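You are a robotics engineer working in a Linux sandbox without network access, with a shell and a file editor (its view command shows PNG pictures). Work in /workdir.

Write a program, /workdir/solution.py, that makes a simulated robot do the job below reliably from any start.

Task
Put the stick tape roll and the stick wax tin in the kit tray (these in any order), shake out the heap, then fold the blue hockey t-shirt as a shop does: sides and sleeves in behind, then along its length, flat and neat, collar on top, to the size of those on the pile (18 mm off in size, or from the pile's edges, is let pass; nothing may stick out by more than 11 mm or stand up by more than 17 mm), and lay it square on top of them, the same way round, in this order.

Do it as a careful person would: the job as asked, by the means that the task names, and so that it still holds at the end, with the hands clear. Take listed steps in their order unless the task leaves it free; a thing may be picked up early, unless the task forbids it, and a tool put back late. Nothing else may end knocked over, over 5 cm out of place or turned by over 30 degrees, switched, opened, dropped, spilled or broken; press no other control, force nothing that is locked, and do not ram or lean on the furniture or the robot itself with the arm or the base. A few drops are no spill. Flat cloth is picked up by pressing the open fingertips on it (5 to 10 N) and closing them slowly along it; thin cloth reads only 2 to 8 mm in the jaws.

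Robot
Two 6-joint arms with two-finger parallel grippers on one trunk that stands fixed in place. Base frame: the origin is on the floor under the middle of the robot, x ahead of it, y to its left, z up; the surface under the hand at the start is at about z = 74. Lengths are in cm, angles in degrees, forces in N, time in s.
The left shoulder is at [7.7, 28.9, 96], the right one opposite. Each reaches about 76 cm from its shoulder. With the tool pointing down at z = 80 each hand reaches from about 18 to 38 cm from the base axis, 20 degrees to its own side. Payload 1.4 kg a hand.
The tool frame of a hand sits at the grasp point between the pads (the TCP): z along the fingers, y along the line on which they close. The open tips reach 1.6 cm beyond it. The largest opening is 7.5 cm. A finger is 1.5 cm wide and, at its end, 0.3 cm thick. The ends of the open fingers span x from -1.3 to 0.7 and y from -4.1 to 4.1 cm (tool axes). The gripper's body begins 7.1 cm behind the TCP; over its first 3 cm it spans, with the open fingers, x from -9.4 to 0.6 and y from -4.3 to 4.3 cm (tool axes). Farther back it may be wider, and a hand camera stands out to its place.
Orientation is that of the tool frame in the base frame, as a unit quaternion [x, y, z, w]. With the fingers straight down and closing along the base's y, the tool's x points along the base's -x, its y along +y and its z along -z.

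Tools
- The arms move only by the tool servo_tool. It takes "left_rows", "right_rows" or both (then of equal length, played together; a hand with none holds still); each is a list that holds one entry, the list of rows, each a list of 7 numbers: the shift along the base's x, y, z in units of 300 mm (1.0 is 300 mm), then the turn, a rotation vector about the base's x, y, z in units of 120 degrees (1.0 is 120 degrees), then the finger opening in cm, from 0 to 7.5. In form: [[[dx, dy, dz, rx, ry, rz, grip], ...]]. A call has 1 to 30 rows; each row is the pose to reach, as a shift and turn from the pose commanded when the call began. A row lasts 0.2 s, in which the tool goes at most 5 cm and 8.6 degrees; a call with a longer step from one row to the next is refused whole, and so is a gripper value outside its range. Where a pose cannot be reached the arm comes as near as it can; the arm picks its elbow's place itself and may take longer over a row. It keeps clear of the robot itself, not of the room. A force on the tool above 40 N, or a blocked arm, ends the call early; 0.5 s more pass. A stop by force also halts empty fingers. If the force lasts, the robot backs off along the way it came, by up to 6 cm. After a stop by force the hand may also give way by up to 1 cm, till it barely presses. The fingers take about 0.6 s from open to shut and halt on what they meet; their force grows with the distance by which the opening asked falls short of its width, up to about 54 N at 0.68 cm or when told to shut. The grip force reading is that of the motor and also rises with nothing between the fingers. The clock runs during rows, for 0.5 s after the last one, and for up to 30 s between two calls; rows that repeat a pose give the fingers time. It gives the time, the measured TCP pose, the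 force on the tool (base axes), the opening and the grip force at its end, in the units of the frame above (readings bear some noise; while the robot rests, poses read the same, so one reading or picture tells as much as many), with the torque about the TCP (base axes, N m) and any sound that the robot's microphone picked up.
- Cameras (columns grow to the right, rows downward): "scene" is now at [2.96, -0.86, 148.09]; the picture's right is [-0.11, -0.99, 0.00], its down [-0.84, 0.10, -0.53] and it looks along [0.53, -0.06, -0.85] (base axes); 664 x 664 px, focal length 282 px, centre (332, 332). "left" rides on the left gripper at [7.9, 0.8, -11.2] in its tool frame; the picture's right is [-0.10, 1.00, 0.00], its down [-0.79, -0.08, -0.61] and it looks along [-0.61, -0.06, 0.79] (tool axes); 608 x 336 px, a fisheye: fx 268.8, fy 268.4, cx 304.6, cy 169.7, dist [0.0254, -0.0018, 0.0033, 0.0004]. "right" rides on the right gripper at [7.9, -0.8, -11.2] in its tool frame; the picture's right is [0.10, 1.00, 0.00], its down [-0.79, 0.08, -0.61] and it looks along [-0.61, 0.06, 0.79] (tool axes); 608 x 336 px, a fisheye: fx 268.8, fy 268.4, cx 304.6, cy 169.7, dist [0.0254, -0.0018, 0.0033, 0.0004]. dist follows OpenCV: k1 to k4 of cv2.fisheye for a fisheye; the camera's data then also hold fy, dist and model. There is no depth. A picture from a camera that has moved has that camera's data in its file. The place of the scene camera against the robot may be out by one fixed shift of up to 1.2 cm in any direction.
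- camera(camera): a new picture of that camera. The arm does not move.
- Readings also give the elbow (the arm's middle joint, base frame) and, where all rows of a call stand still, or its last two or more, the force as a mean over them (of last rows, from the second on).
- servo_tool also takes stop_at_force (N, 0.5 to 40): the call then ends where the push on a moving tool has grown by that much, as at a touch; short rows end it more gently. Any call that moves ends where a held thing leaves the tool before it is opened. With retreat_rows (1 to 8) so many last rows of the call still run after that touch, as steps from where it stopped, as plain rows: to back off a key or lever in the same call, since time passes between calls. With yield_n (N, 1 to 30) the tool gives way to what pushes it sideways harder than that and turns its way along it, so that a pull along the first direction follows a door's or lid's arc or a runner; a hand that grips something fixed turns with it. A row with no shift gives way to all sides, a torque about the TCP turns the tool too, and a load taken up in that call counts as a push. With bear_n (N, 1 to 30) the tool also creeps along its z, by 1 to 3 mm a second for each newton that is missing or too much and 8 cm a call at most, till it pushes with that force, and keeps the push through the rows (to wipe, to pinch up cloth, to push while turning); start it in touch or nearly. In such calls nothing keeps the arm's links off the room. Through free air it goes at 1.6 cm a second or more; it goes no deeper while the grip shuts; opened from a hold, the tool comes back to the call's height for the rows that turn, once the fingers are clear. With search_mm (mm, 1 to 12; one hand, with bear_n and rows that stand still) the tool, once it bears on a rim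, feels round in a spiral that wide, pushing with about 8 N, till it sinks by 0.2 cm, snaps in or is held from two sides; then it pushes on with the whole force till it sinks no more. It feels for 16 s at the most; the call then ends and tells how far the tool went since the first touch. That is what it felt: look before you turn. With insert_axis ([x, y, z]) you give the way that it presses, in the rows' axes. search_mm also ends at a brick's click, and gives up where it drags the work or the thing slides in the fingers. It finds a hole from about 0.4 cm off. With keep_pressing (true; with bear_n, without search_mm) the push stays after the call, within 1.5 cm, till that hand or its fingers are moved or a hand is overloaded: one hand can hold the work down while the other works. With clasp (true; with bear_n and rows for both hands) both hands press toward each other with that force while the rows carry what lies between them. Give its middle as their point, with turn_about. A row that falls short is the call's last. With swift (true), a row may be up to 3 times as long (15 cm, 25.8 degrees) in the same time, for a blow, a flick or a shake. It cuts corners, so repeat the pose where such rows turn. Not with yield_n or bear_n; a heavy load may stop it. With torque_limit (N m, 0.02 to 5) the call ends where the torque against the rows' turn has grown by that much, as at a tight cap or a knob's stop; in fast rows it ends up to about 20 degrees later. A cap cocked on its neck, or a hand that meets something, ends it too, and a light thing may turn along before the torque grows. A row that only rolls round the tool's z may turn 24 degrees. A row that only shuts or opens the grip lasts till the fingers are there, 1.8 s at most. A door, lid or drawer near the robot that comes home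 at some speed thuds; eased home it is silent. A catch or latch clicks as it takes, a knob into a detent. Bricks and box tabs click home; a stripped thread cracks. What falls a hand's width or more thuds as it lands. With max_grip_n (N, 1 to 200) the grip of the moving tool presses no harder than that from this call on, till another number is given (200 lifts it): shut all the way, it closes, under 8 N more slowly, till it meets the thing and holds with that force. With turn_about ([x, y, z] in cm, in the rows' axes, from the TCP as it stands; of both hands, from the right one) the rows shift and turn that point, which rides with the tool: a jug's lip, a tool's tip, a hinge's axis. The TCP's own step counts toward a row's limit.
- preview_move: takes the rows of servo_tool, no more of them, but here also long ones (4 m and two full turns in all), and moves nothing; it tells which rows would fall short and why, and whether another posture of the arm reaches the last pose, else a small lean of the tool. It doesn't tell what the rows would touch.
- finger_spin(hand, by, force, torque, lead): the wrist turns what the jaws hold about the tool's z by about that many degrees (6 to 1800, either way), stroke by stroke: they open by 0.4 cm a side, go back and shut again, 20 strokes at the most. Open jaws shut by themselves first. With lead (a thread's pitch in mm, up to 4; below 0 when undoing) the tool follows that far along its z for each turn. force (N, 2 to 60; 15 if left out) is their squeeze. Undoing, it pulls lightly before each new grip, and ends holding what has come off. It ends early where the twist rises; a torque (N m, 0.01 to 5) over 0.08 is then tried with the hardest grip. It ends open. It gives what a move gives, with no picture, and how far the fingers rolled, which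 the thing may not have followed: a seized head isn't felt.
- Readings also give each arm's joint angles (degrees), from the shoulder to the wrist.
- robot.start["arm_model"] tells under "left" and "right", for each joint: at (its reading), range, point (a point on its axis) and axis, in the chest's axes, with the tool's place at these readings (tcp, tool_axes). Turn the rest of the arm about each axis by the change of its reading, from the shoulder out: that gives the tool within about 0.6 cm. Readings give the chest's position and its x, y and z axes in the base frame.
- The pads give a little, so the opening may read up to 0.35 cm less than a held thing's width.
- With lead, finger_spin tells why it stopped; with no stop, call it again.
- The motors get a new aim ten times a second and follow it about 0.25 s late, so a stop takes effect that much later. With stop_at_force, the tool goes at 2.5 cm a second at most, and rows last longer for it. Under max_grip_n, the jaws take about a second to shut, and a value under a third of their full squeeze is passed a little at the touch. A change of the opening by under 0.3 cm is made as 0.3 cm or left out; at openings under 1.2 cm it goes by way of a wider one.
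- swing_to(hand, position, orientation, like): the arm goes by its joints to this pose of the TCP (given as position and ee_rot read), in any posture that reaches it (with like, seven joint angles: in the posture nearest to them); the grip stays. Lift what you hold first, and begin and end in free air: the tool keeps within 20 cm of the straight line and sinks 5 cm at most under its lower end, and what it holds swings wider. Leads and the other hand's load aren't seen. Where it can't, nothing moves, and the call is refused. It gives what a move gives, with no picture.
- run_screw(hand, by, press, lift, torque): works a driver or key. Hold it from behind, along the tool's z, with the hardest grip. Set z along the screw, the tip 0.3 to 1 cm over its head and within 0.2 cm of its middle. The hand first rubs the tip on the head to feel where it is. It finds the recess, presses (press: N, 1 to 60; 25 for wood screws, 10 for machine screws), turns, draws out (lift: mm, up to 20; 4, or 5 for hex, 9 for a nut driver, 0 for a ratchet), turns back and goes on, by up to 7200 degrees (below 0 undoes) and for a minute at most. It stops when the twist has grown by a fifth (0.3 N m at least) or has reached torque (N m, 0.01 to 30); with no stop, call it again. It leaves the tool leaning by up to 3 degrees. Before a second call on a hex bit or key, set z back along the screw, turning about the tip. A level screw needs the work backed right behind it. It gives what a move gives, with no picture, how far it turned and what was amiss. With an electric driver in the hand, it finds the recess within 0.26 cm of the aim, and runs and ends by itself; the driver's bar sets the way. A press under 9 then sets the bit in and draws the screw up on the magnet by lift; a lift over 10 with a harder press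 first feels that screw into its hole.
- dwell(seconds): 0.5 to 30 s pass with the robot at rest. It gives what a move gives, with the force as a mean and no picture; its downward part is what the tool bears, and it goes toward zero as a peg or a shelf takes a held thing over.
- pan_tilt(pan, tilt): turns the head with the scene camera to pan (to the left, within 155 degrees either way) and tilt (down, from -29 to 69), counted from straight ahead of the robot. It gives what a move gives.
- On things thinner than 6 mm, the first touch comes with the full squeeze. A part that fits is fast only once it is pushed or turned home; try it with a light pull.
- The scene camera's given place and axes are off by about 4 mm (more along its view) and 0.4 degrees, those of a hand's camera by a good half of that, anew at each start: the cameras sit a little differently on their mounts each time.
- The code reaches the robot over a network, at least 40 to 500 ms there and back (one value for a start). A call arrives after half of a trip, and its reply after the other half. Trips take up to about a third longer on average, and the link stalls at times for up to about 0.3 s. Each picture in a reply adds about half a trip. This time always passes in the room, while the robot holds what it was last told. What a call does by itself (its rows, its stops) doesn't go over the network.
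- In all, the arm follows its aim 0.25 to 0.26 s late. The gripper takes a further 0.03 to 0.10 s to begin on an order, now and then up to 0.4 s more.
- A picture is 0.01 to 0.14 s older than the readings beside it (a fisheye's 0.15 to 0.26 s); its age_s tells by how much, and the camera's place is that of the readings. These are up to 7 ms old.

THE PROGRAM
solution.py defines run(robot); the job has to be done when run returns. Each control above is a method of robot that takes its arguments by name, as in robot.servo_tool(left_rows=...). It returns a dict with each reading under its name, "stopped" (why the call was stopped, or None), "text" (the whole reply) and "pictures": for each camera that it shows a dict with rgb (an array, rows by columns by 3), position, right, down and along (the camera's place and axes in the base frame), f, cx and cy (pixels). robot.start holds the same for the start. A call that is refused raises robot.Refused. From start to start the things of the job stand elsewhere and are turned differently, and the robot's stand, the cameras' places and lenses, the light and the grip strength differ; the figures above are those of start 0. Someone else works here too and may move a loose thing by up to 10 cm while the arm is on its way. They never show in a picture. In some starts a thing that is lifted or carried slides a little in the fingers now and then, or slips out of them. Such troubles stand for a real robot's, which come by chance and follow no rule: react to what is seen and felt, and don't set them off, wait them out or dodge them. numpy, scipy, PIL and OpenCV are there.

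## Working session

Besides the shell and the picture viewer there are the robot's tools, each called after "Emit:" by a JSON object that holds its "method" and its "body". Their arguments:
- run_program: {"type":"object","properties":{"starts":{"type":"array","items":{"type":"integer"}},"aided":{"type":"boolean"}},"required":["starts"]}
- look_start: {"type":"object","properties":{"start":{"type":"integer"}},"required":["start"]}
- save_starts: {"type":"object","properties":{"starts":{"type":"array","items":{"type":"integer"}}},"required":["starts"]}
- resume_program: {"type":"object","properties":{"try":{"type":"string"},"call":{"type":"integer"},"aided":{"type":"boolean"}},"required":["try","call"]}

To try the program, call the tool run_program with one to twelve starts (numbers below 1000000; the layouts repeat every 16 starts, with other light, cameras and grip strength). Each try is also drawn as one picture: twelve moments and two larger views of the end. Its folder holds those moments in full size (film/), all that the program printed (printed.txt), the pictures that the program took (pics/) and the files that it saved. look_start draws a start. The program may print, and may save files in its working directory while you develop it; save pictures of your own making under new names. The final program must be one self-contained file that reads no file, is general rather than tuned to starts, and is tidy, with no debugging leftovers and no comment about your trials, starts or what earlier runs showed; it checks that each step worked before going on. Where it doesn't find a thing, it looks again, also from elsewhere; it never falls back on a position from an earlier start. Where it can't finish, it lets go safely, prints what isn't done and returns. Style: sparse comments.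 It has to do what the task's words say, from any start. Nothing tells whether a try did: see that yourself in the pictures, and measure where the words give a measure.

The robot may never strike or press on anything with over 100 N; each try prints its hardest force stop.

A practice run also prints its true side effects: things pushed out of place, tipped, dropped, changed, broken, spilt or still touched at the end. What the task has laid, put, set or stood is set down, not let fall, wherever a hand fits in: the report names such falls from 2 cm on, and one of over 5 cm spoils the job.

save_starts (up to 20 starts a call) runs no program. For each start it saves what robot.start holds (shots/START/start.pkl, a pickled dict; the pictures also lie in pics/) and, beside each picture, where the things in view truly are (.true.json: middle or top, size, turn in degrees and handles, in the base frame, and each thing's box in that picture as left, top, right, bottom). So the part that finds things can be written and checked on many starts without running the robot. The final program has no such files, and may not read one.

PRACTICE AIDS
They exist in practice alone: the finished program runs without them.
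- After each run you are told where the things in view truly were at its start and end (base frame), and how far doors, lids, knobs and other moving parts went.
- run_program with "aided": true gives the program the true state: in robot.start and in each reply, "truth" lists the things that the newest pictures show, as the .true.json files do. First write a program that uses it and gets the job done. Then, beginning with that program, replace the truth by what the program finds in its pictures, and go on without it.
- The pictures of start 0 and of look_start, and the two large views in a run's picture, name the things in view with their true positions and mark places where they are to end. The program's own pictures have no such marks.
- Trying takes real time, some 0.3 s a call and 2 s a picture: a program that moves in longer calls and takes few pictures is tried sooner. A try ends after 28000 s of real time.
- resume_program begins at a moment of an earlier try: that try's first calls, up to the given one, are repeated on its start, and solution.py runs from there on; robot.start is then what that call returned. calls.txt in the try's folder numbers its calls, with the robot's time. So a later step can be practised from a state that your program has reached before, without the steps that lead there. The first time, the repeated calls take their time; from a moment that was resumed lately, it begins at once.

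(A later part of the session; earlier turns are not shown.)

View /workdir/v/a.png

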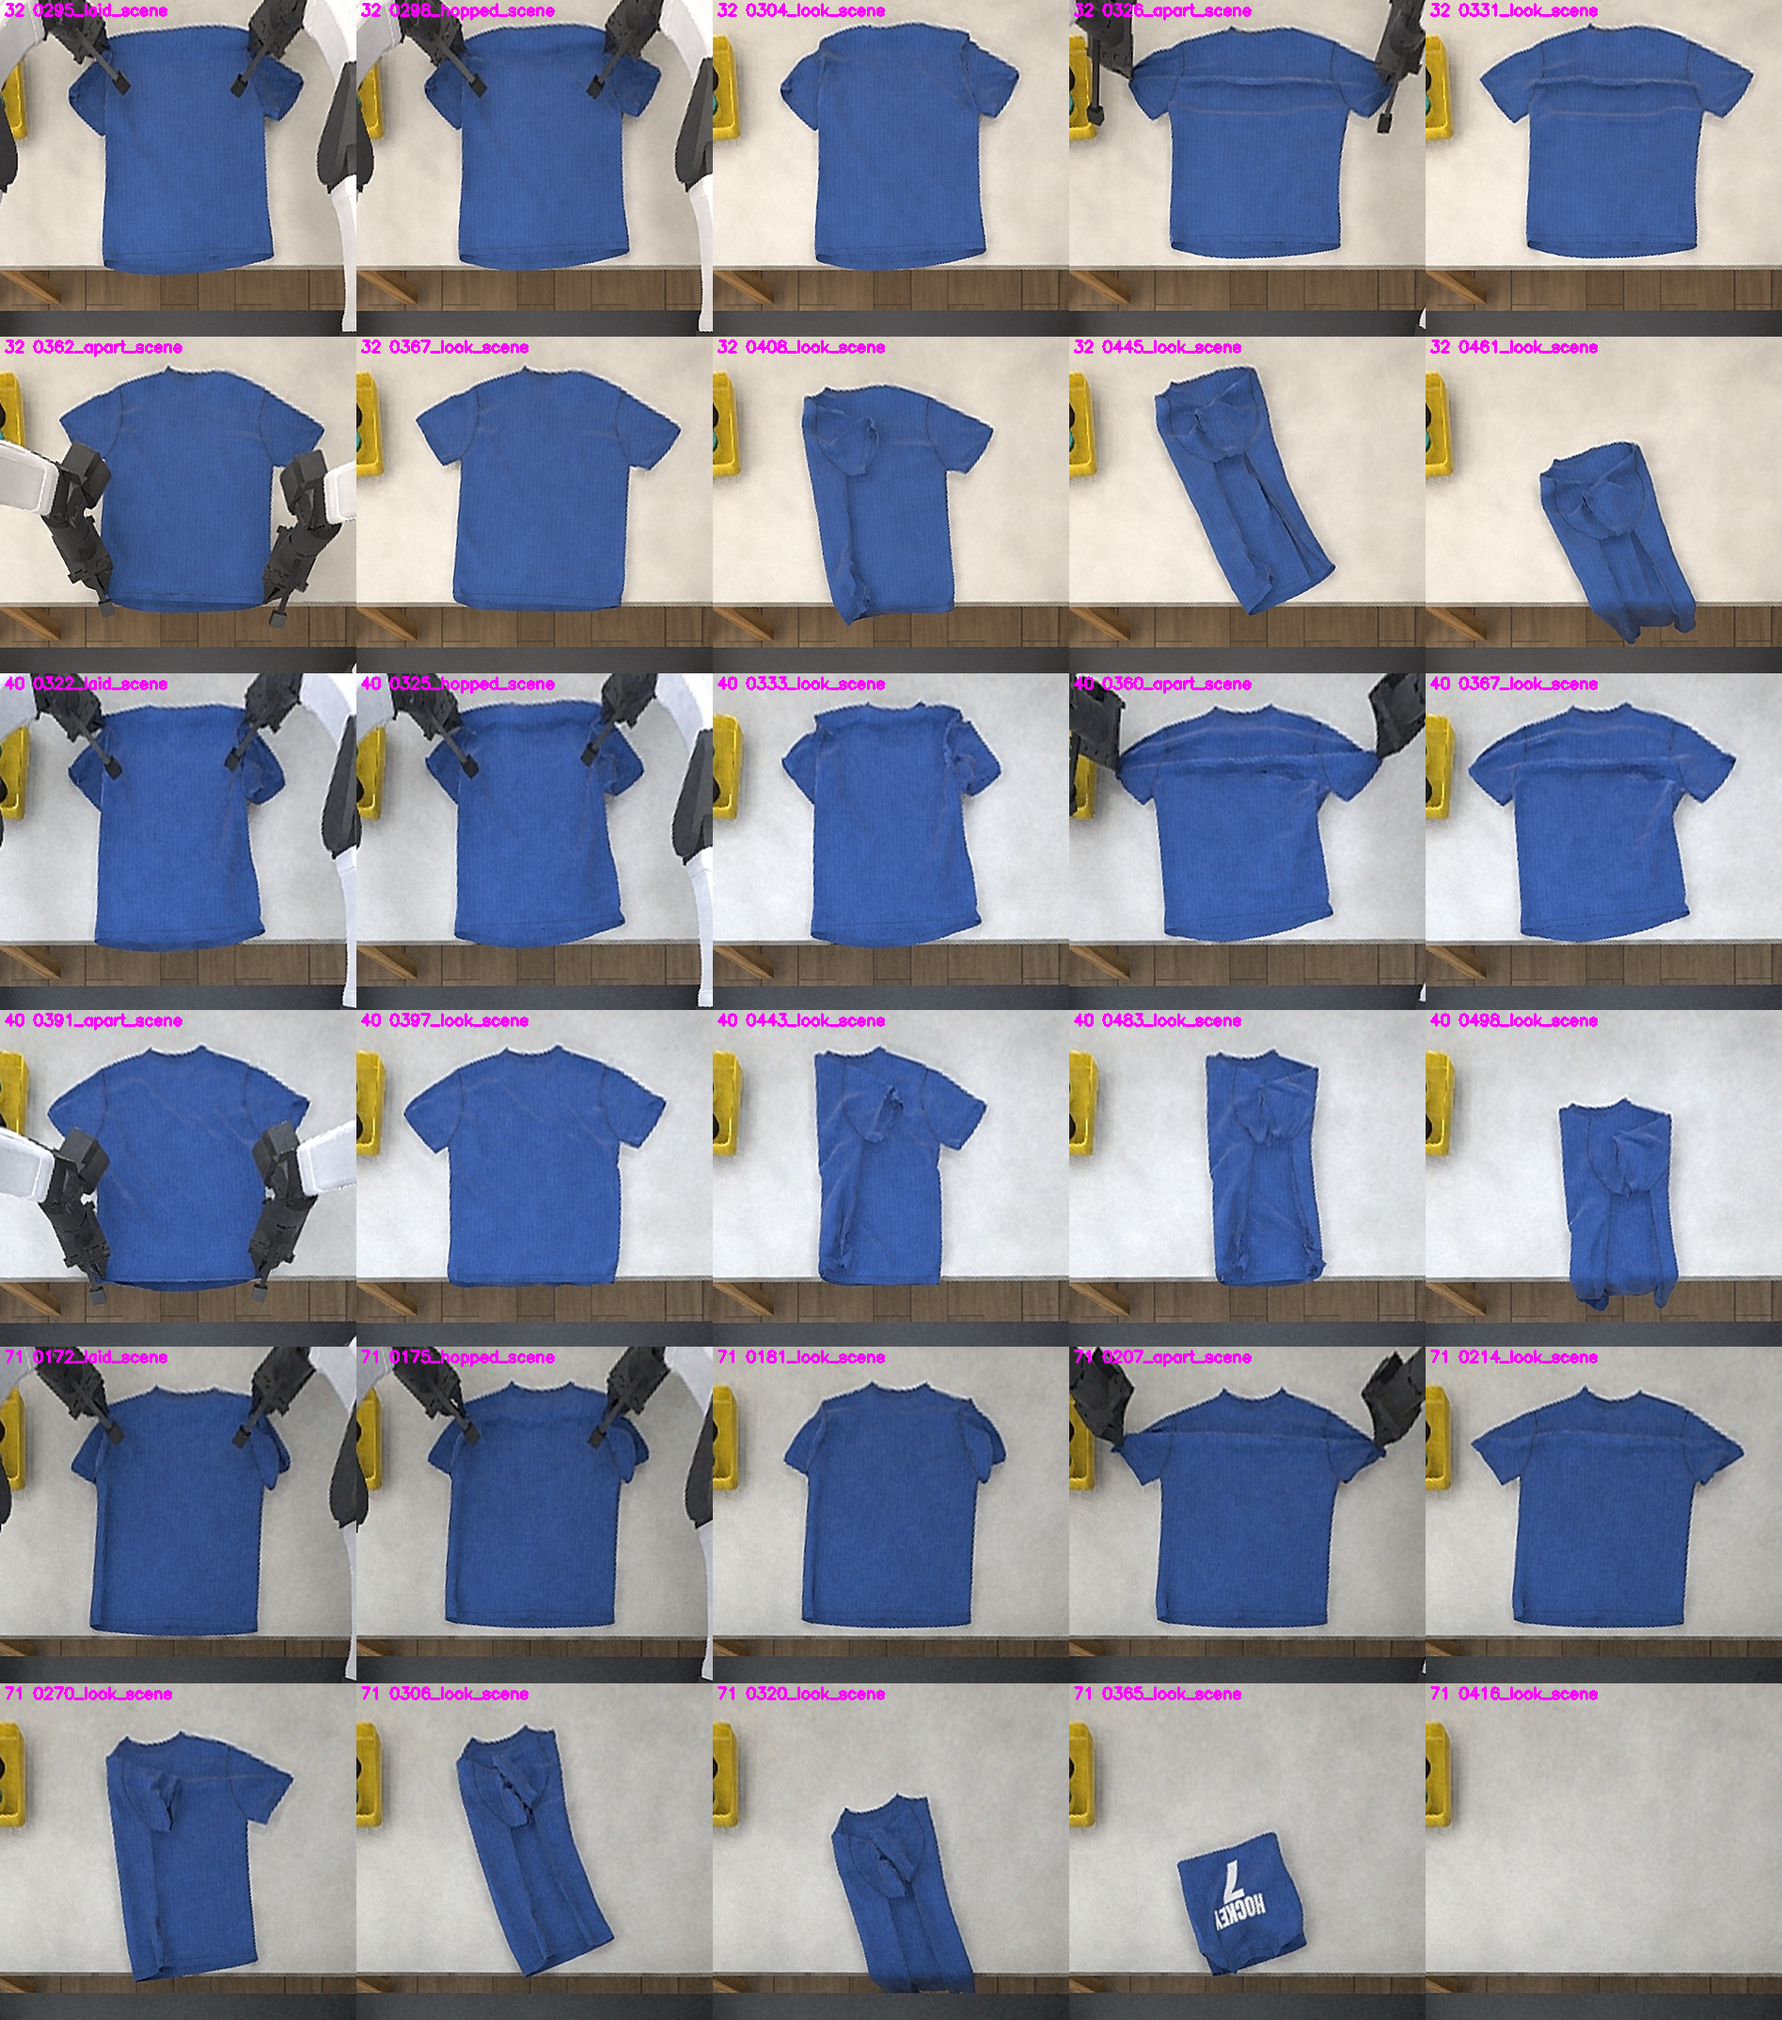

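```bash
cd /workdir; for s in 32 40 71; do echo == $s; sed -n '/MARK spread/,/MARK measure_packet/p' runs/028_start$s/log.txt | grep -E 'MARK|PTS|flap|parts|place|HELD|first|HEM|sights|apart|closed' | sed -E 's/ +/ /g; s/([0-9]\.[0-9]{2})[0-9]+/\1/g' | cut -c1-190; done
```

```text
== 32
MARK spread 160
closed t=272.1 real=2883 right tip [ 30.7 -25.7 74.2] cmd [ 30.6 -25.7 74.2] F [0.3, -1.6, 9.1] w 0.19 gf 38.7 
HELD right [ 44.5 -14.9] 0.0
closed t=281.9 real=3013 left tip [52. -6.5 74.6] cmd [51.9 -6.4 74.5] F [-5.2, 4.7, 8.5] w 0.22 gf 34.4 
HELD left [45.2 14.7] 0.0
 PTS hung t=288 hR(36.1,-15.2,82.0) hL(39.9,13.9,81.1) sL(42.5,13.2,111.8) sR(42.3,-21.0,112.0) nk(48.0,-2.6,123.4) top 124.6
 PTS laid t=296 hR(29.9,-20.5,75.5) hL(28.0,12.9,75.5) sL(62.2,19.8,75.6) sR(64.9,-26.0,75.7) nk(74.0,-2.7,74.8) top 76.8
 PTS hopped t=298 hR(30.8,-20.4,75.5) hL(29.2,13.1,75.4) sL(63.9,20.0,75.0) sR(66.7,-26.3,75.3) nk(74.7,-2.7,75.2) top 76.9
 PTS look t=304 hR(30.8,-20.4,75.5) hL(29.2,13.1,75.4) sL(63.5,20.1,74.9) sR(66.5,-26.7,75.2) nk(75.4,-2.6,74.3) top 76.2
MARK tug_sleeves 187
closed t=313.6 real=3286 left tip [65. 18. 74.7] cmd [65. 18. 74.7] F [-6.0, 2.2, 7.0] w 0.22 gf 53.9 
closed t=322.5 real=3380 right tip [ 67. -24.7 75.2] cmd [ 66.9 -24.7 75.2] F [0.6, 1.5, 8.8] w 0.19 gf 54.3 
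 PTS apart t=326 hR(31.7,-20.0,75.5) hL(31.7,13.3,75.4) sL(65.1,21.6,74.5) sR(66.1,-31.3,74.8) nk(75.0,-4.0,74.3) top 76.2
apart t=326.1 real=3426 left tip [65.3 21.3 75.7] cmd [65.8 21.6 76.3] F [-4.6, 0.0, 0.4] w 0.22 gf 54.2 
apart t=326.1 real=3426 right tip [ 64.9 -29.6 75.5] cmd [ 65.8 -29.7 76.8] F [3.9, 1.5, -0.5] w 0.19 gf 54.0 
 PTS look t=332 hR(31.7,-20.0,75.5) hL(31.8,13.3,75.4) sL(65.6,21.7,74.1) sR(66.8,-31.1,74.2) nk(75.5,-4.3,74.2) top 76.2
MARK tug_hem 205
closed t=343.1 real=3528 left tip [32.7 11.3 74.2] cmd [32.8 11.3 74.2] F [-0.4, 0.2, 6.5] w 0.25 gf 54.3 
closed t=359.1 real=3697 right tip [ 31.4 -17.3 74.2] cmd [ 31.4 -17.3 74.2] F [-0.1, -2.2, 11.3] w 0.15 gf 54.1 
 PTS apart t=362 hR(27.7,-19.3,74.3) hL(29.3,13.5,75.1) sL(65.1,21.0,74.1) sR(63.2,-30.6,74.3) nk(74.2,-4.9,74.2) top 76.4
apart t=362.4 real=3737 left tip [29.1 12.4 75.5] cmd [29. 12.7 75.7] F [1.3, -1.8, -1.2] w 0.25 gf 54.0 
apart t=362.4 real=3737 right tip [ 27.5 -18.7 75.6] cmd [ 27.3 -19.1 75.8] F [2.0, 2.9, -0.9] w 0.15 gf 54.0 
 PTS look t=368 hR(27.1,-19.2,73.9) hL(28.7,14.5,74.6) sL(65.1,21.0,74.1) sR(63.2,-30.6,74.3) nk(74.2,-4.9,74.2) top 75.9
MARK fold_first_side 234
place [24.3 1.2] 7.0 ('right', 'left') 41.54 without the tray 41.54
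 parts [0. 0.] 0.0 [-0.1 -0.6] 3.0
closed t=383.7 real=3847 right tip [28.3 13.8 74.5] cmd [28.3 13.9 74.5] F [0.8, 0.5, 7.5] w 0.31 gf 54.4 
closed t=393.9 real=3978 left tip [64.9 20.8 74.7] cmd [64.9 20.8 74.7] F [-4.8, -0.5, 6.8] w 0.22 gf 53.8 
 PTS drawn t=396 hR(26.5,-14.3,73.4) hL(26.6,15.2,79.8) sL(58.6,27.6,84.4) sR(63.0,-22.0,74.3) nk(70.3,5.6,74.3) top 85.4
 flap right held 3.54 14.87 aim 9.0 flap 3.45 wide 0.92 hem None tip [26.4 8.8 76.6] floor 0.26 pitch -6.86
 flap left held 37.89 23.58 aim 9.0 flap 12.2 wide 0.88 hem None tip [61.1 4.1 77. ] floor 0.52 pitch 32.94
 flap right held 3.54 14.87 aim 9.0 flap 3.7 wide 0.67 hem 2.0 tip [26.3 6.9 76. ] floor 0.26 pitch -6.86
 flap left held 37.89 23.58 aim 9.0 flap 13.75 wide -0.67 hem 2.0 tip [62.2 2.1 76.9] floor 0.52 pitch 32.94
 PTS held t=402 hR(26.5,-14.4,73.5) hL(29.8,5.0,76.7) sL(63.6,3.6,75.3) sR(63.0,-22.0,74.3) nk(70.5,5.6,74.3) top 78.0
 PTS look t=408 hR(26.5,-14.5,73.5) hL(28.0,3.4,75.8) sL(62.3,2.1,76.8) sR(63.1,-21.7,74.3) nk(70.7,5.8,74.3) top 78.0
MARK fold_second_side 263
 first [ 4.2 6. 6.6 7. 7.5 7.7 7.9 8.1 8.5 8.7 9.2 9.5 9.8 10. 9.5 7.8] [11.4 9. ]
 parts [0. 0.] 0.0 [-0.3 -0.5] -6.5
closed t=420.3 real=4178 left tip [ 28.5 -13.1 74.2] cmd [ 28.6 -13.1 74.2] F [-1.4, 3.0, 5.4] w 0.19 gf 54.4 
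closed t=430.5 real=4286 right tip [ 62.7 -19.6 74.8] cmd [ 62.7 -19.6 74.8] F [2.6, 2.7, 9.4] w 0.19 gf 53.4 
place 2 [24.1 -6.8] [23.4 3.2]
 PTS drawn t=432 hR(27.2,-20.8,75.5) hL(27.5,-5.4,75.7) sL(61.4,-5.4,76.8) sR(64.1,-26.4,77.4) nk(70.3,-1.6,74.2) top 79.1
 flap left held 5.32 14.58 aim 11.4 flap 2.75 wide -1.07 hem 3.65 tip [ 29.9 -17.7 75.8] floor -0.07 pitch -6.83
 flap right held 38.49 23.23 aim 9.05 flap 10.4 wide 2.28 hem 3.65 tip [61.1 -1.7 76.6] floor 0.64 pitch 39.46
 flap left held 5.32 14.58 aim 11.4 flap 2.85 wide -1.17 hem 4.55 tip [ 32.2 -18.7 76.1] floor -0.07 pitch -11.72
 flap right held 38.49 23.23 aim 9.05 flap 11.1 wide 1.58 hem 4.55 tip [63.3 2.7 76.9] floor 0.64 pitch 43.11
 PTS held t=438 hR(33.0,-21.6,75.5) hL(31.3,-6.2,76.2) sL(65.6,5.0,74.8) sR(66.0,5.7,75.7) nk(72.3,7.5,74.3) top 78.0
 PTS look t=446 hR(33.7,-17.5,76.1) hL(32.5,-6.2,76.2) sL(65.7,4.8,76.0) sR(64.1,8.2,77.4) nk(73.1,8.1,74.3) top 78.0
MARK fold_strip 290
 PTS look t=462 hR(24.5,-19.6,63.7) hL(25.8,-10.0,61.1) sL(50.2,-0.9,76.1) sR(48.4,2.3,77.3) nk(57.9,2.8,74.2) top 78.0
MARK fold_strip 298
closed t=470.9 real=4592 left tip [52.5 8.6 74.4] cmd [52.6 8.6 74.4] F [0.5, -0.1, 8.2] w 0.25 gf 44.6 
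closed t=488.6 real=4796 right tip [56.8 -6.2 75. ] cmd [56.8 -6.2 75.1] F [-5.2, -2.7, 7.4] w 0.37 gf 45.1 
 PTS ahead t=491 hR(33.2,-14.2,76.2) hL(30.6,-4.4,74.8) sL(66.4,4.8,77.9) sR(63.6,7.9,78.2) nk(72.2,9.2,80.7) top 82.1
HEM draw 18 [29.6 -8.8] 20.45 span 7.86 370.94
HEM [33.2 -7.5] 22.33
 sights left 10.35 1.6 [11.3 7.6]
 sights right 8.65 3.1 [11.4 -8.2]
 sights left 6.95 3.0 [8. 6.6]
 sights right 7.35 2.8 [10. -9.]
 PTS down t=498 hR(34.4,-14.5,76.6) hL(31.3,-4.3,74.9) sL(36.3,-7.4,74.5) sR(39.0,-4.4,74.4) nk(38.7,-3.4,78.2) top 79.5
 PTS look t=509 hR(34.2,-14.6,76.0) hL(31.3,-4.4,74.6) sL(36.3,-7.4,74.5) sR(39.0,-4.4,74.4) nk(29.1,-7.5,75.6) top 78.2
MARK measure_packet 326
== 40
MARK spread 147
closed t=296.6 real=3027 right tip [ 28.7 -24.6 74.3] cmd [ 28.7 -24.6 74.3] F [-0.9, -1.2, 10.2] w 0.18 gf 44.5 
HELD right [ 44.2 -14. ] -0.0
closed t=307.7 real=3163 left tip [51.4 -7.2 74.5] cmd [51.3 -7.2 74.5] F [-5.2, 3.0, 7.0] w 0.18 gf 55.5 
HELD left [44.9 14.6] -0.0
 PTS hung t=314 hR(40.8,-16.9,80.7) hL(42.5,14.4,82.1) sL(43.2,15.4,113.2) sR(39.8,-16.9,110.4) nk(48.1,-3.8,122.9) top 123.9
 PTS laid t=323 hR(29.1,-19.1,74.5) hL(27.6,14.6,75.1) sL(61.9,19.4,74.2) sR(59.8,-22.5,76.1) nk(73.7,-3.1,75.3) top 77.5
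 PTS hopped t=326 hR(30.9,-19.8,74.5) hL(29.0,13.9,75.1) sL(63.7,19.1,74.1) sR(62.2,-23.4,75.4) nk(74.6,-3.2,75.0) top 77.5
 PTS look t=333 hR(30.9,-19.8,74.5) hL(29.0,13.9,75.1) sL(63.7,19.1,74.1) sR(62.1,-23.5,75.4) nk(74.2,-3.0,74.2) top 77.5
MARK tug_sleeves 171
closed t=344.4 real=3539 left tip [64.3 17.4 74.4] cmd [64.3 17.4 74.4] F [-5.7, 0.5, 6.3] w 0.26 gf 55.6 
closed t=355.4 real=3647 right tip [ 62.8 -21.8 74.8] cmd [ 62.8 -21.9 74.8] F [-5.7, -1.1, 7.9] w 0.18 gf 55.8 
 PTS apart t=360 hR(32.8,-19.0,74.5) hL(29.5,14.4,75.1) sL(62.4,24.0,74.1) sR(62.7,-27.7,74.9) nk(73.7,-1.4,74.2) top 77.2
apart t=360.1 real=3700 left tip [62. 23.6 74.8] cmd [62.9 23.7 76. ] F [3.1, -1.1, -0.5] w 0.26 gf 55.9 
apart t=360.1 real=3700 right tip [ 63.7 -28.2 76. ] cmd [ 63.8 -28.4 76.5] F [-4.4, 1.5, 0.5] w 0.18 gf 56.0 
 PTS look t=367 hR(32.8,-19.0,74.5) hL(29.5,14.4,75.1) sL(62.8,24.5,74.1) sR(63.5,-27.3,74.9) nk(74.0,-1.6,74.2) top 77.1
MARK tug_hem 189
closed t=377.7 real=3783 left tip [30.3 12.2 74.1] cmd [30.3 12.3 74.1] F [-1.1, 0.7, 7.7] w 0.21 gf 55.2 
closed t=387.1 real=3894 right tip [ 33.3 -15.4 74.4] cmd [ 33.3 -15.4 74.4] F [-1.3, 0.1, 7.3] w 0.18 gf 51.5 
 PTS apart t=392 hR(27.5,-18.8,74.1) hL(27.5,14.0,75.4) sL(61.8,23.8,74.1) sR(62.4,-27.2,74.9) nk(72.7,-2.0,74.2) top 77.1
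apart t=391.8 real=3971 left tip [27.5 12.9 75.6] cmd [26.8 13.7 75.8] F [-0.4, -1.5, 0.2] w 0.21 gf 54.9 
apart t=391.8 real=3971 right tip [ 27.8 -17.3 75.7] cmd [ 27.1 -17.9 76. ] F [-0.1, 2.4, -1.1] w 0.18 gf 51.8 
 PTS look t=398 hR(26.4,-17.9,74.1) hL(27.1,14.8,74.3) sL(61.8,23.8,74.1) sR(62.4,-27.2,74.9) nk(72.7,-2.0,74.2) top 75.8
MARK fold_first_side 207
place [24.4 3.5] 5.0 ('right', 'left') 49.69 without the tray 49.69
 parts [0. 0.] 0.0 [-0.2 -0.7] 2.25
closed t=413.4 real=4077 right tip [28.6 15.3 74.7] cmd [28.6 15.3 74.7] F [1.2, 3.3, 8.5] w 0.29 gf 56.9 
closed t=425.2 real=4202 left tip [62. 22.8 74.3] cmd [62. 22.7 74.3] F [-4.6, -0.6, 6.4] w 0.21 gf 56.2 
 PTS drawn t=428 hR(26.3,-11.7,73.8) hL(27.5,18.1,79.5) sL(60.4,28.2,83.7) sR(62.1,-19.4,74.8) nk(71.0,7.1,74.2) top 85.9
 flap right held 5.63 15.96 aim 9.0 flap 4.6 wide 0.86 hem 4.45 tip [29.5 9.8 77.2] floor 0.45 pitch -2.33
 flap left held 38.07 23.53 aim 9.0 flap 11.2 wide 1.83 hem 4.45 tip [62. 4.6 77.3] floor 0.13 pitch 33.52
 flap right held 5.63 15.96 aim 9.0 flap 5.2 wide 0.26 hem 5.55 tip [31.2 8.6 76.5] floor 0.45 pitch -3.49
 flap left held 38.07 23.53 aim 9.0 flap 12.05 wide 0.98 hem 5.55 tip [63.8 1.7 76. ] floor 0.13 pitch 37.94
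 PTS held t=436 hR(26.3,-11.6,73.8) hL(31.4,8.4,75.8) sL(65.6,-0.6,75.8) sR(61.8,-20.1,74.8) nk(72.5,4.9,74.2) top 78.2
 PTS look t=443 hR(26.3,-11.6,73.8) hL(30.6,7.8,75.9) sL(63.1,-2.5,76.0) sR(61.8,-20.1,74.8) nk(72.5,4.9,74.2) top 76.8
MARK fold_second_side 233
 first [nan 6.4 6.3 6.2 6. 5.9 5.8 5.8 6.3 6.6 6.6 6.9 6.9 6.9 6.9 7.1] [11.4 11.7]
 parts [0. 0.] 0.0 [-0.3 0.2] -4.25
closed t=455.6 real=4440 left tip [ 28.9 -10.1 74.4] cmd [ 28.9 -10.1 74.4] F [-1.1, 1.8, 6.9] w 0.18 gf 56.1 
closed t=467.8 real=4573 right tip [ 62.5 -19.2 74.7] cmd [ 62.4 -19.2 74.7] F [2.4, 1.5, 9.5] w 0.18 gf 55.9 
place 2 [24.7 -3.9] [24.7 6.1]
 PTS drawn t=470 hR(28.0,-19.2,75.5) hL(30.1,-0.1,75.9) sL(62.2,-9.6,76.0) sR(63.1,-27.2,77.6) nk(71.6,-2.4,74.2) top 78.4
 flap left held 5.38 15.09 aim 11.4 flap 2.3 wide -0.11 hem 4.05 tip [ 30. -14.7 75.8] floor 0.1 pitch -4.47
 flap right held 37.73 23.06 aim 11.7 flap 9.5 wide 0.36 hem 4.05 tip [62.2 -7.5 77.3] floor 0.49 pitch 33.82
 flap left held 5.38 15.09 aim 11.4 flap 2.0 wide 0.19 hem 5.5 tip [ 31.8 -14.9 76.4] floor 0.1 pitch -5.93
 flap right held 37.73 23.06 aim 11.7 flap 9.95 wide -0.09 hem 5.5 tip [64.7 -6.6 76.8] floor 0.49 pitch 34.75
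 PTS held t=475 hR(30.0,-16.5,76.2) hL(30.2,-0.2,75.9) sL(64.0,-8.1,75.5) sR(65.8,-7.1,77.2) nk(71.9,-2.2,74.2) top 77.8
 PTS look t=483 hR(29.5,-16.8,75.7) hL(30.2,-0.2,75.9) sL(63.2,-9.0,75.8) sR(64.7,-4.2,76.1) nk(71.9,-2.2,74.2) top 77.0
MARK fold_strip 258
 PTS look t=498 hR(24.2,-15.1,64.0) hL(24.2,-2.3,65.2) sL(53.3,-8.6,75.8) sR(54.5,-3.8,76.1) nk(62.0,-1.4,74.2) top 76.9
MARK fold_strip 265
closed t=513.9 real=4902 left tip [60. 5.1 74.6] cmd [60. 5.1 74.5] F [-4.8, 1.4, 7.8] w 0.21 gf 33.0 
closed t=524.5 real=5052 right tip [ 59. -14. 74.9] cmd [ 59. -14. 74.9] F [-1.6, -0.2, 8.0] w 0.31 gf 41.3 
 PTS ahead t=527 hR(30.4,-17.3,75.1) hL(29.9,-5.5,76.3) sL(65.1,-7.9,77.4) sR(66.7,-3.8,77.7) nk(73.9,-0.5,79.5) top 82.8
HEM draw 14 [27.5 -6.1] 2.98 span 8.96 393.69
HEM [31.7 -9. ] 8.21
 sights left 9.25 0.4 [11.3 9.4]
 sights right None 0.8 [11. -9.4]
 sights left 6.9 0.7 [8.9 9. ]
 sights right 6.25 1.0 [ 7.2 -9.7]
 PTS down t=536 hR(30.5,-17.3,75.3) hL(30.0,-5.7,76.3) sL(38.4,-12.6,74.9) sR(36.4,-10.8,74.4) nk(36.1,-5.3,78.8) top 79.5
 PTS look t=545 hR(30.5,-17.4,75.1) hL(29.8,-6.0,76.0) sL(38.4,-12.6,74.9) sR(36.4,-10.8,74.5) nk(31.3,-5.8,77.5) top 81.4
MARK measure_packet 293
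== 71
MARK spread 92
closed t=137.8 real=993 right tip [ 30.9 -27.6 74.9] cmd [ 30.8 -27.6 75.2] F [0.5, 0.4, -1.5] w 0.22 gf 18.3 
HELD right [ 43.6 -15.5] 0.0
closed t=159.0 real=1346 left tip [53. -9.6 75.2] cmd [53. -9.4 75.8] F [0.9, -1.4, 3.1] w 0.24 gf 26.2 
HELD left [44. 13.9] 0.0
 PTS hung t=165 hR(40.5,-13.7,81.0) hL(35.9,9.3,82.6) sL(43.2,16.6,111.5) sR(41.3,-19.4,112.4) nk(46.9,-2.4,124.9) top 125.9
 PTS laid t=173 hR(24.0,-16.9,75.3) hL(24.7,15.1,75.8) sL(56.9,19.5,74.1) sR(57.1,-23.3,76.1) nk(70.4,-2.7,75.4) top 77.0
 PTS hopped t=175 hR(25.6,-17.0,75.3) hL(26.1,15.6,75.4) sL(58.8,19.6,74.2) sR(59.2,-24.1,75.0) nk(71.0,-2.6,75.4) top 77.2
 PTS look t=181 hR(25.6,-17.0,75.3) hL(26.1,15.5,75.3) sL(58.7,19.7,74.2) sR(59.2,-24.3,74.2) nk(72.1,-3.0,74.2) top 76.8
MARK tug_sleeves 127
closed t=194.0 real=1728 left tip [59.4 16.6 74.5] cmd [59.3 16.6 74.5] F [3.6, 0.5, 7.9] w 0.26 gf 56.9 
closed t=203.0 real=1900 right tip [ 61. -21.8 74.5] cmd [ 61. -21.9 74.5] F [-4.8, -0.7, 6.2] w 0.24 gf 57.0 
 PTS apart t=207 hR(25.6,-17.0,75.3) hL(26.2,16.1,75.3) sL(59.3,24.9,75.2) sR(59.3,-28.9,74.8) nk(69.9,-2.5,74.6) top 77.0
apart t=207.4 real=1978 left tip [60.3 23.2 75.7] cmd [60.4 23.2 76. ] F [-2.6, -0.3, 1.0] w 0.24 gf 57.3 
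apart t=207.4 real=1978 right tip [ 60.5 -27.3 75.1] cmd [ 60.7 -27.2 76.1] F [2.9, 0.3, -0.8] w 0.24 gf 57.2 
 PTS look t=214 hR(25.6,-17.1,75.3) hL(26.2,16.0,75.3) sL(61.9,24.4,74.1) sR(59.9,-29.1,74.2) nk(70.1,-3.1,74.2) top 76.5
MARK fold_first_side 148
place [21.2 -1.8] 5.0 ('right', 'left') 20.67 without the tray 20.67
 parts [0. 0.] 0.0 [ 0.5 -1. ] 1.25
closed t=238.6 real=2168 right tip [25.3 14.3 74.7] cmd [25.1 14.3 75.4] F [-0.4, 0.0, -0.9] w 0.32 gf 13.9 
closed t=257.5 real=2343 left tip [61.7 21.6 74.6] cmd [61.7 21.7 74.6] F [1.8, -0.4, 11.0] w 0.16 gf 57.4 
 PTS drawn t=260 hR(25.5,-16.1,75.3) hL(22.8,12.2,79.1) sL(55.3,23.6,84.1) sR(62.2,-24.0,74.4) nk(68.6,3.5,74.2) top 85.7
 flap right held 1.61 14.27 aim 9.0 flap 2.8 wide 0.97 hem None tip [22. 5.4 76.7] floor 0.28 pitch -10.72
 flap left held 37.18 23.07 aim 9.0 flap 12.3 wide 0.27 hem None tip [57.2 -0.7 76.9] floor 0.43 pitch 30.0
 flap right held 1.61 14.27 aim 9.0 flap 3.6 wide 0.17 hem None tip [21.8 3.4 76.2] floor 0.28 pitch -10.72
 flap left held 37.18 23.07 aim 9.0 flap 13.0 wide -0.43 hem None tip [57.6 -1.4 76.4] floor 0.43 pitch 30.0
 PTS held t=264 hR(25.5,-17.0,75.3) hL(23.2,3.1,75.8) sL(57.8,0.0,76.0) sR(62.2,-23.9,74.4) nk(68.7,3.3,74.2) top 77.6
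 PTS look t=271 hR(25.5,-17.0,75.3) hL(23.7,1.1,76.1) sL(58.6,-1.1,76.0) sR(62.2,-23.9,74.4) nk(68.7,3.3,74.2) top 77.4
MARK fold_second_side 186
 first [6.7 7.2 7.4 7.6 7.9 7.9 8.1 8.3 8.4 8.6 8.8 8.8 8.9 9. 9. 6.6] [11. 9.7]
 parts [0. 0.] 0.0 [ 0.3 -0.3] -4.25
closed t=282.0 real=2546 left tip [ 24.8 -16.6 74.5] cmd [ 24.8 -16.6 74.5] F [2.5, -2.1, 8.3] w 0.28 gf 56.2 
closed t=292.6 real=2658 right tip [ 63. -22.4 74.5] cmd [ 63. -22.4 74.5] F [-3.3, -0.3, 6.5] w 0.16 gf 57.0 
place 2 [23.1 -4.6] [22.8 0.4]
 PTS drawn t=294 hR(25.5,-18.2,76.5) hL(24.2,-3.7,75.9) sL(58.2,-4.1,75.8) sR(61.9,-24.7,77.2) nk(68.5,0.3,74.2) top 78.2
 flap left held 1.83 14.79 aim 11.0 flap 2.45 wide -0.16 hem 1.1 tip [ 25.4 -15.5 75.9] floor 0.19 pitch -6.94
 flap right held 38.37 23.72 aim 9.75 flap 10.5 wide 1.97 hem 1.1 tip [61.1 -0.5 77.1] floor 0.33 pitch 39.44
 flap left held 1.83 14.79 aim 11.0 flap 3.05 wide -0.76 hem 1.45 tip [ 26.6 -15.4 75.9] floor 0.19 pitch -10.27
 flap right held 38.37 23.72 aim 9.75 flap 11.65 wide 0.82 hem 1.45 tip [62.3 3.1 76.4] floor 0.33 pitch 40.95
 PTS held t=300 hR(28.1,-15.7,77.1) hL(25.4,-4.5,75.9) sL(59.7,2.9,75.3) sR(64.4,5.3,76.0) nk(69.4,5.5,74.2) top 77.7
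 PTS look t=307 hR(27.6,-12.3,75.4) hL(25.8,-4.7,75.9) sL(59.5,2.6,75.9) sR(64.6,5.8,75.7) nk(69.4,5.4,74.2) top 77.3
MARK fold_strip 212
 PTS look t=320 hR(20.5,-15.3,65.2) hL(20.1,-7.4,62.2) sL(45.4,-1.6,75.9) sR(50.0,1.8,76.1) nk(55.5,2.0,74.2) top 77.4
MARK fold_strip 219
closed t=334.3 real=3030 left tip [49.9 7.3 74.4] cmd [49.9 7.3 74.4] F [-3.3, 1.6, 6.4] w 0.34 gf 51.8 
closed t=348.5 real=3235 right tip [56.8 -6.8 74.6] cmd [56.8 -6.8 74.6] F [-5.0, -1.9, 7.0] w 0.28 gf 37.4 
 PTS ahead t=351 hR(28.0,-6.4,74.7) hL(26.5,0.1,75.3) sL(61.3,2.5,76.9) sR(65.6,4.9,79.5) nk(71.5,5.4,79.8) top 83.8
HEM draw 18 [26.7 -6.6] 13.99 span 7.86 361.12
HEM [29.8 -2.6] 10.29
 sights left 9.8 2.1 [11. 8.]
 sights right 9.85 1.7 [11.2 -7.9]
 sights left 7.6 2.1 [8.6 8.2]
 sights right 7.25 2.1 [ 8.3 -7.8]
 PTS down t=358 hR(28.0,-6.5,75.1) hL(26.4,0.1,75.2) sL(37.6,-1.9,76.3) sR(38.2,-1.0,75.0) nk(35.1,-0.6,77.0) top 79.5
 PTS look t=365 hR(27.6,-7.3,74.7) hL(25.2,-0.9,74.9) sL(36.6,-1.8,76.3) sR(37.3,-0.9,75.0) nk(25.8,-2.5,74.7) top 78.6
MARK measure_packet 244
```

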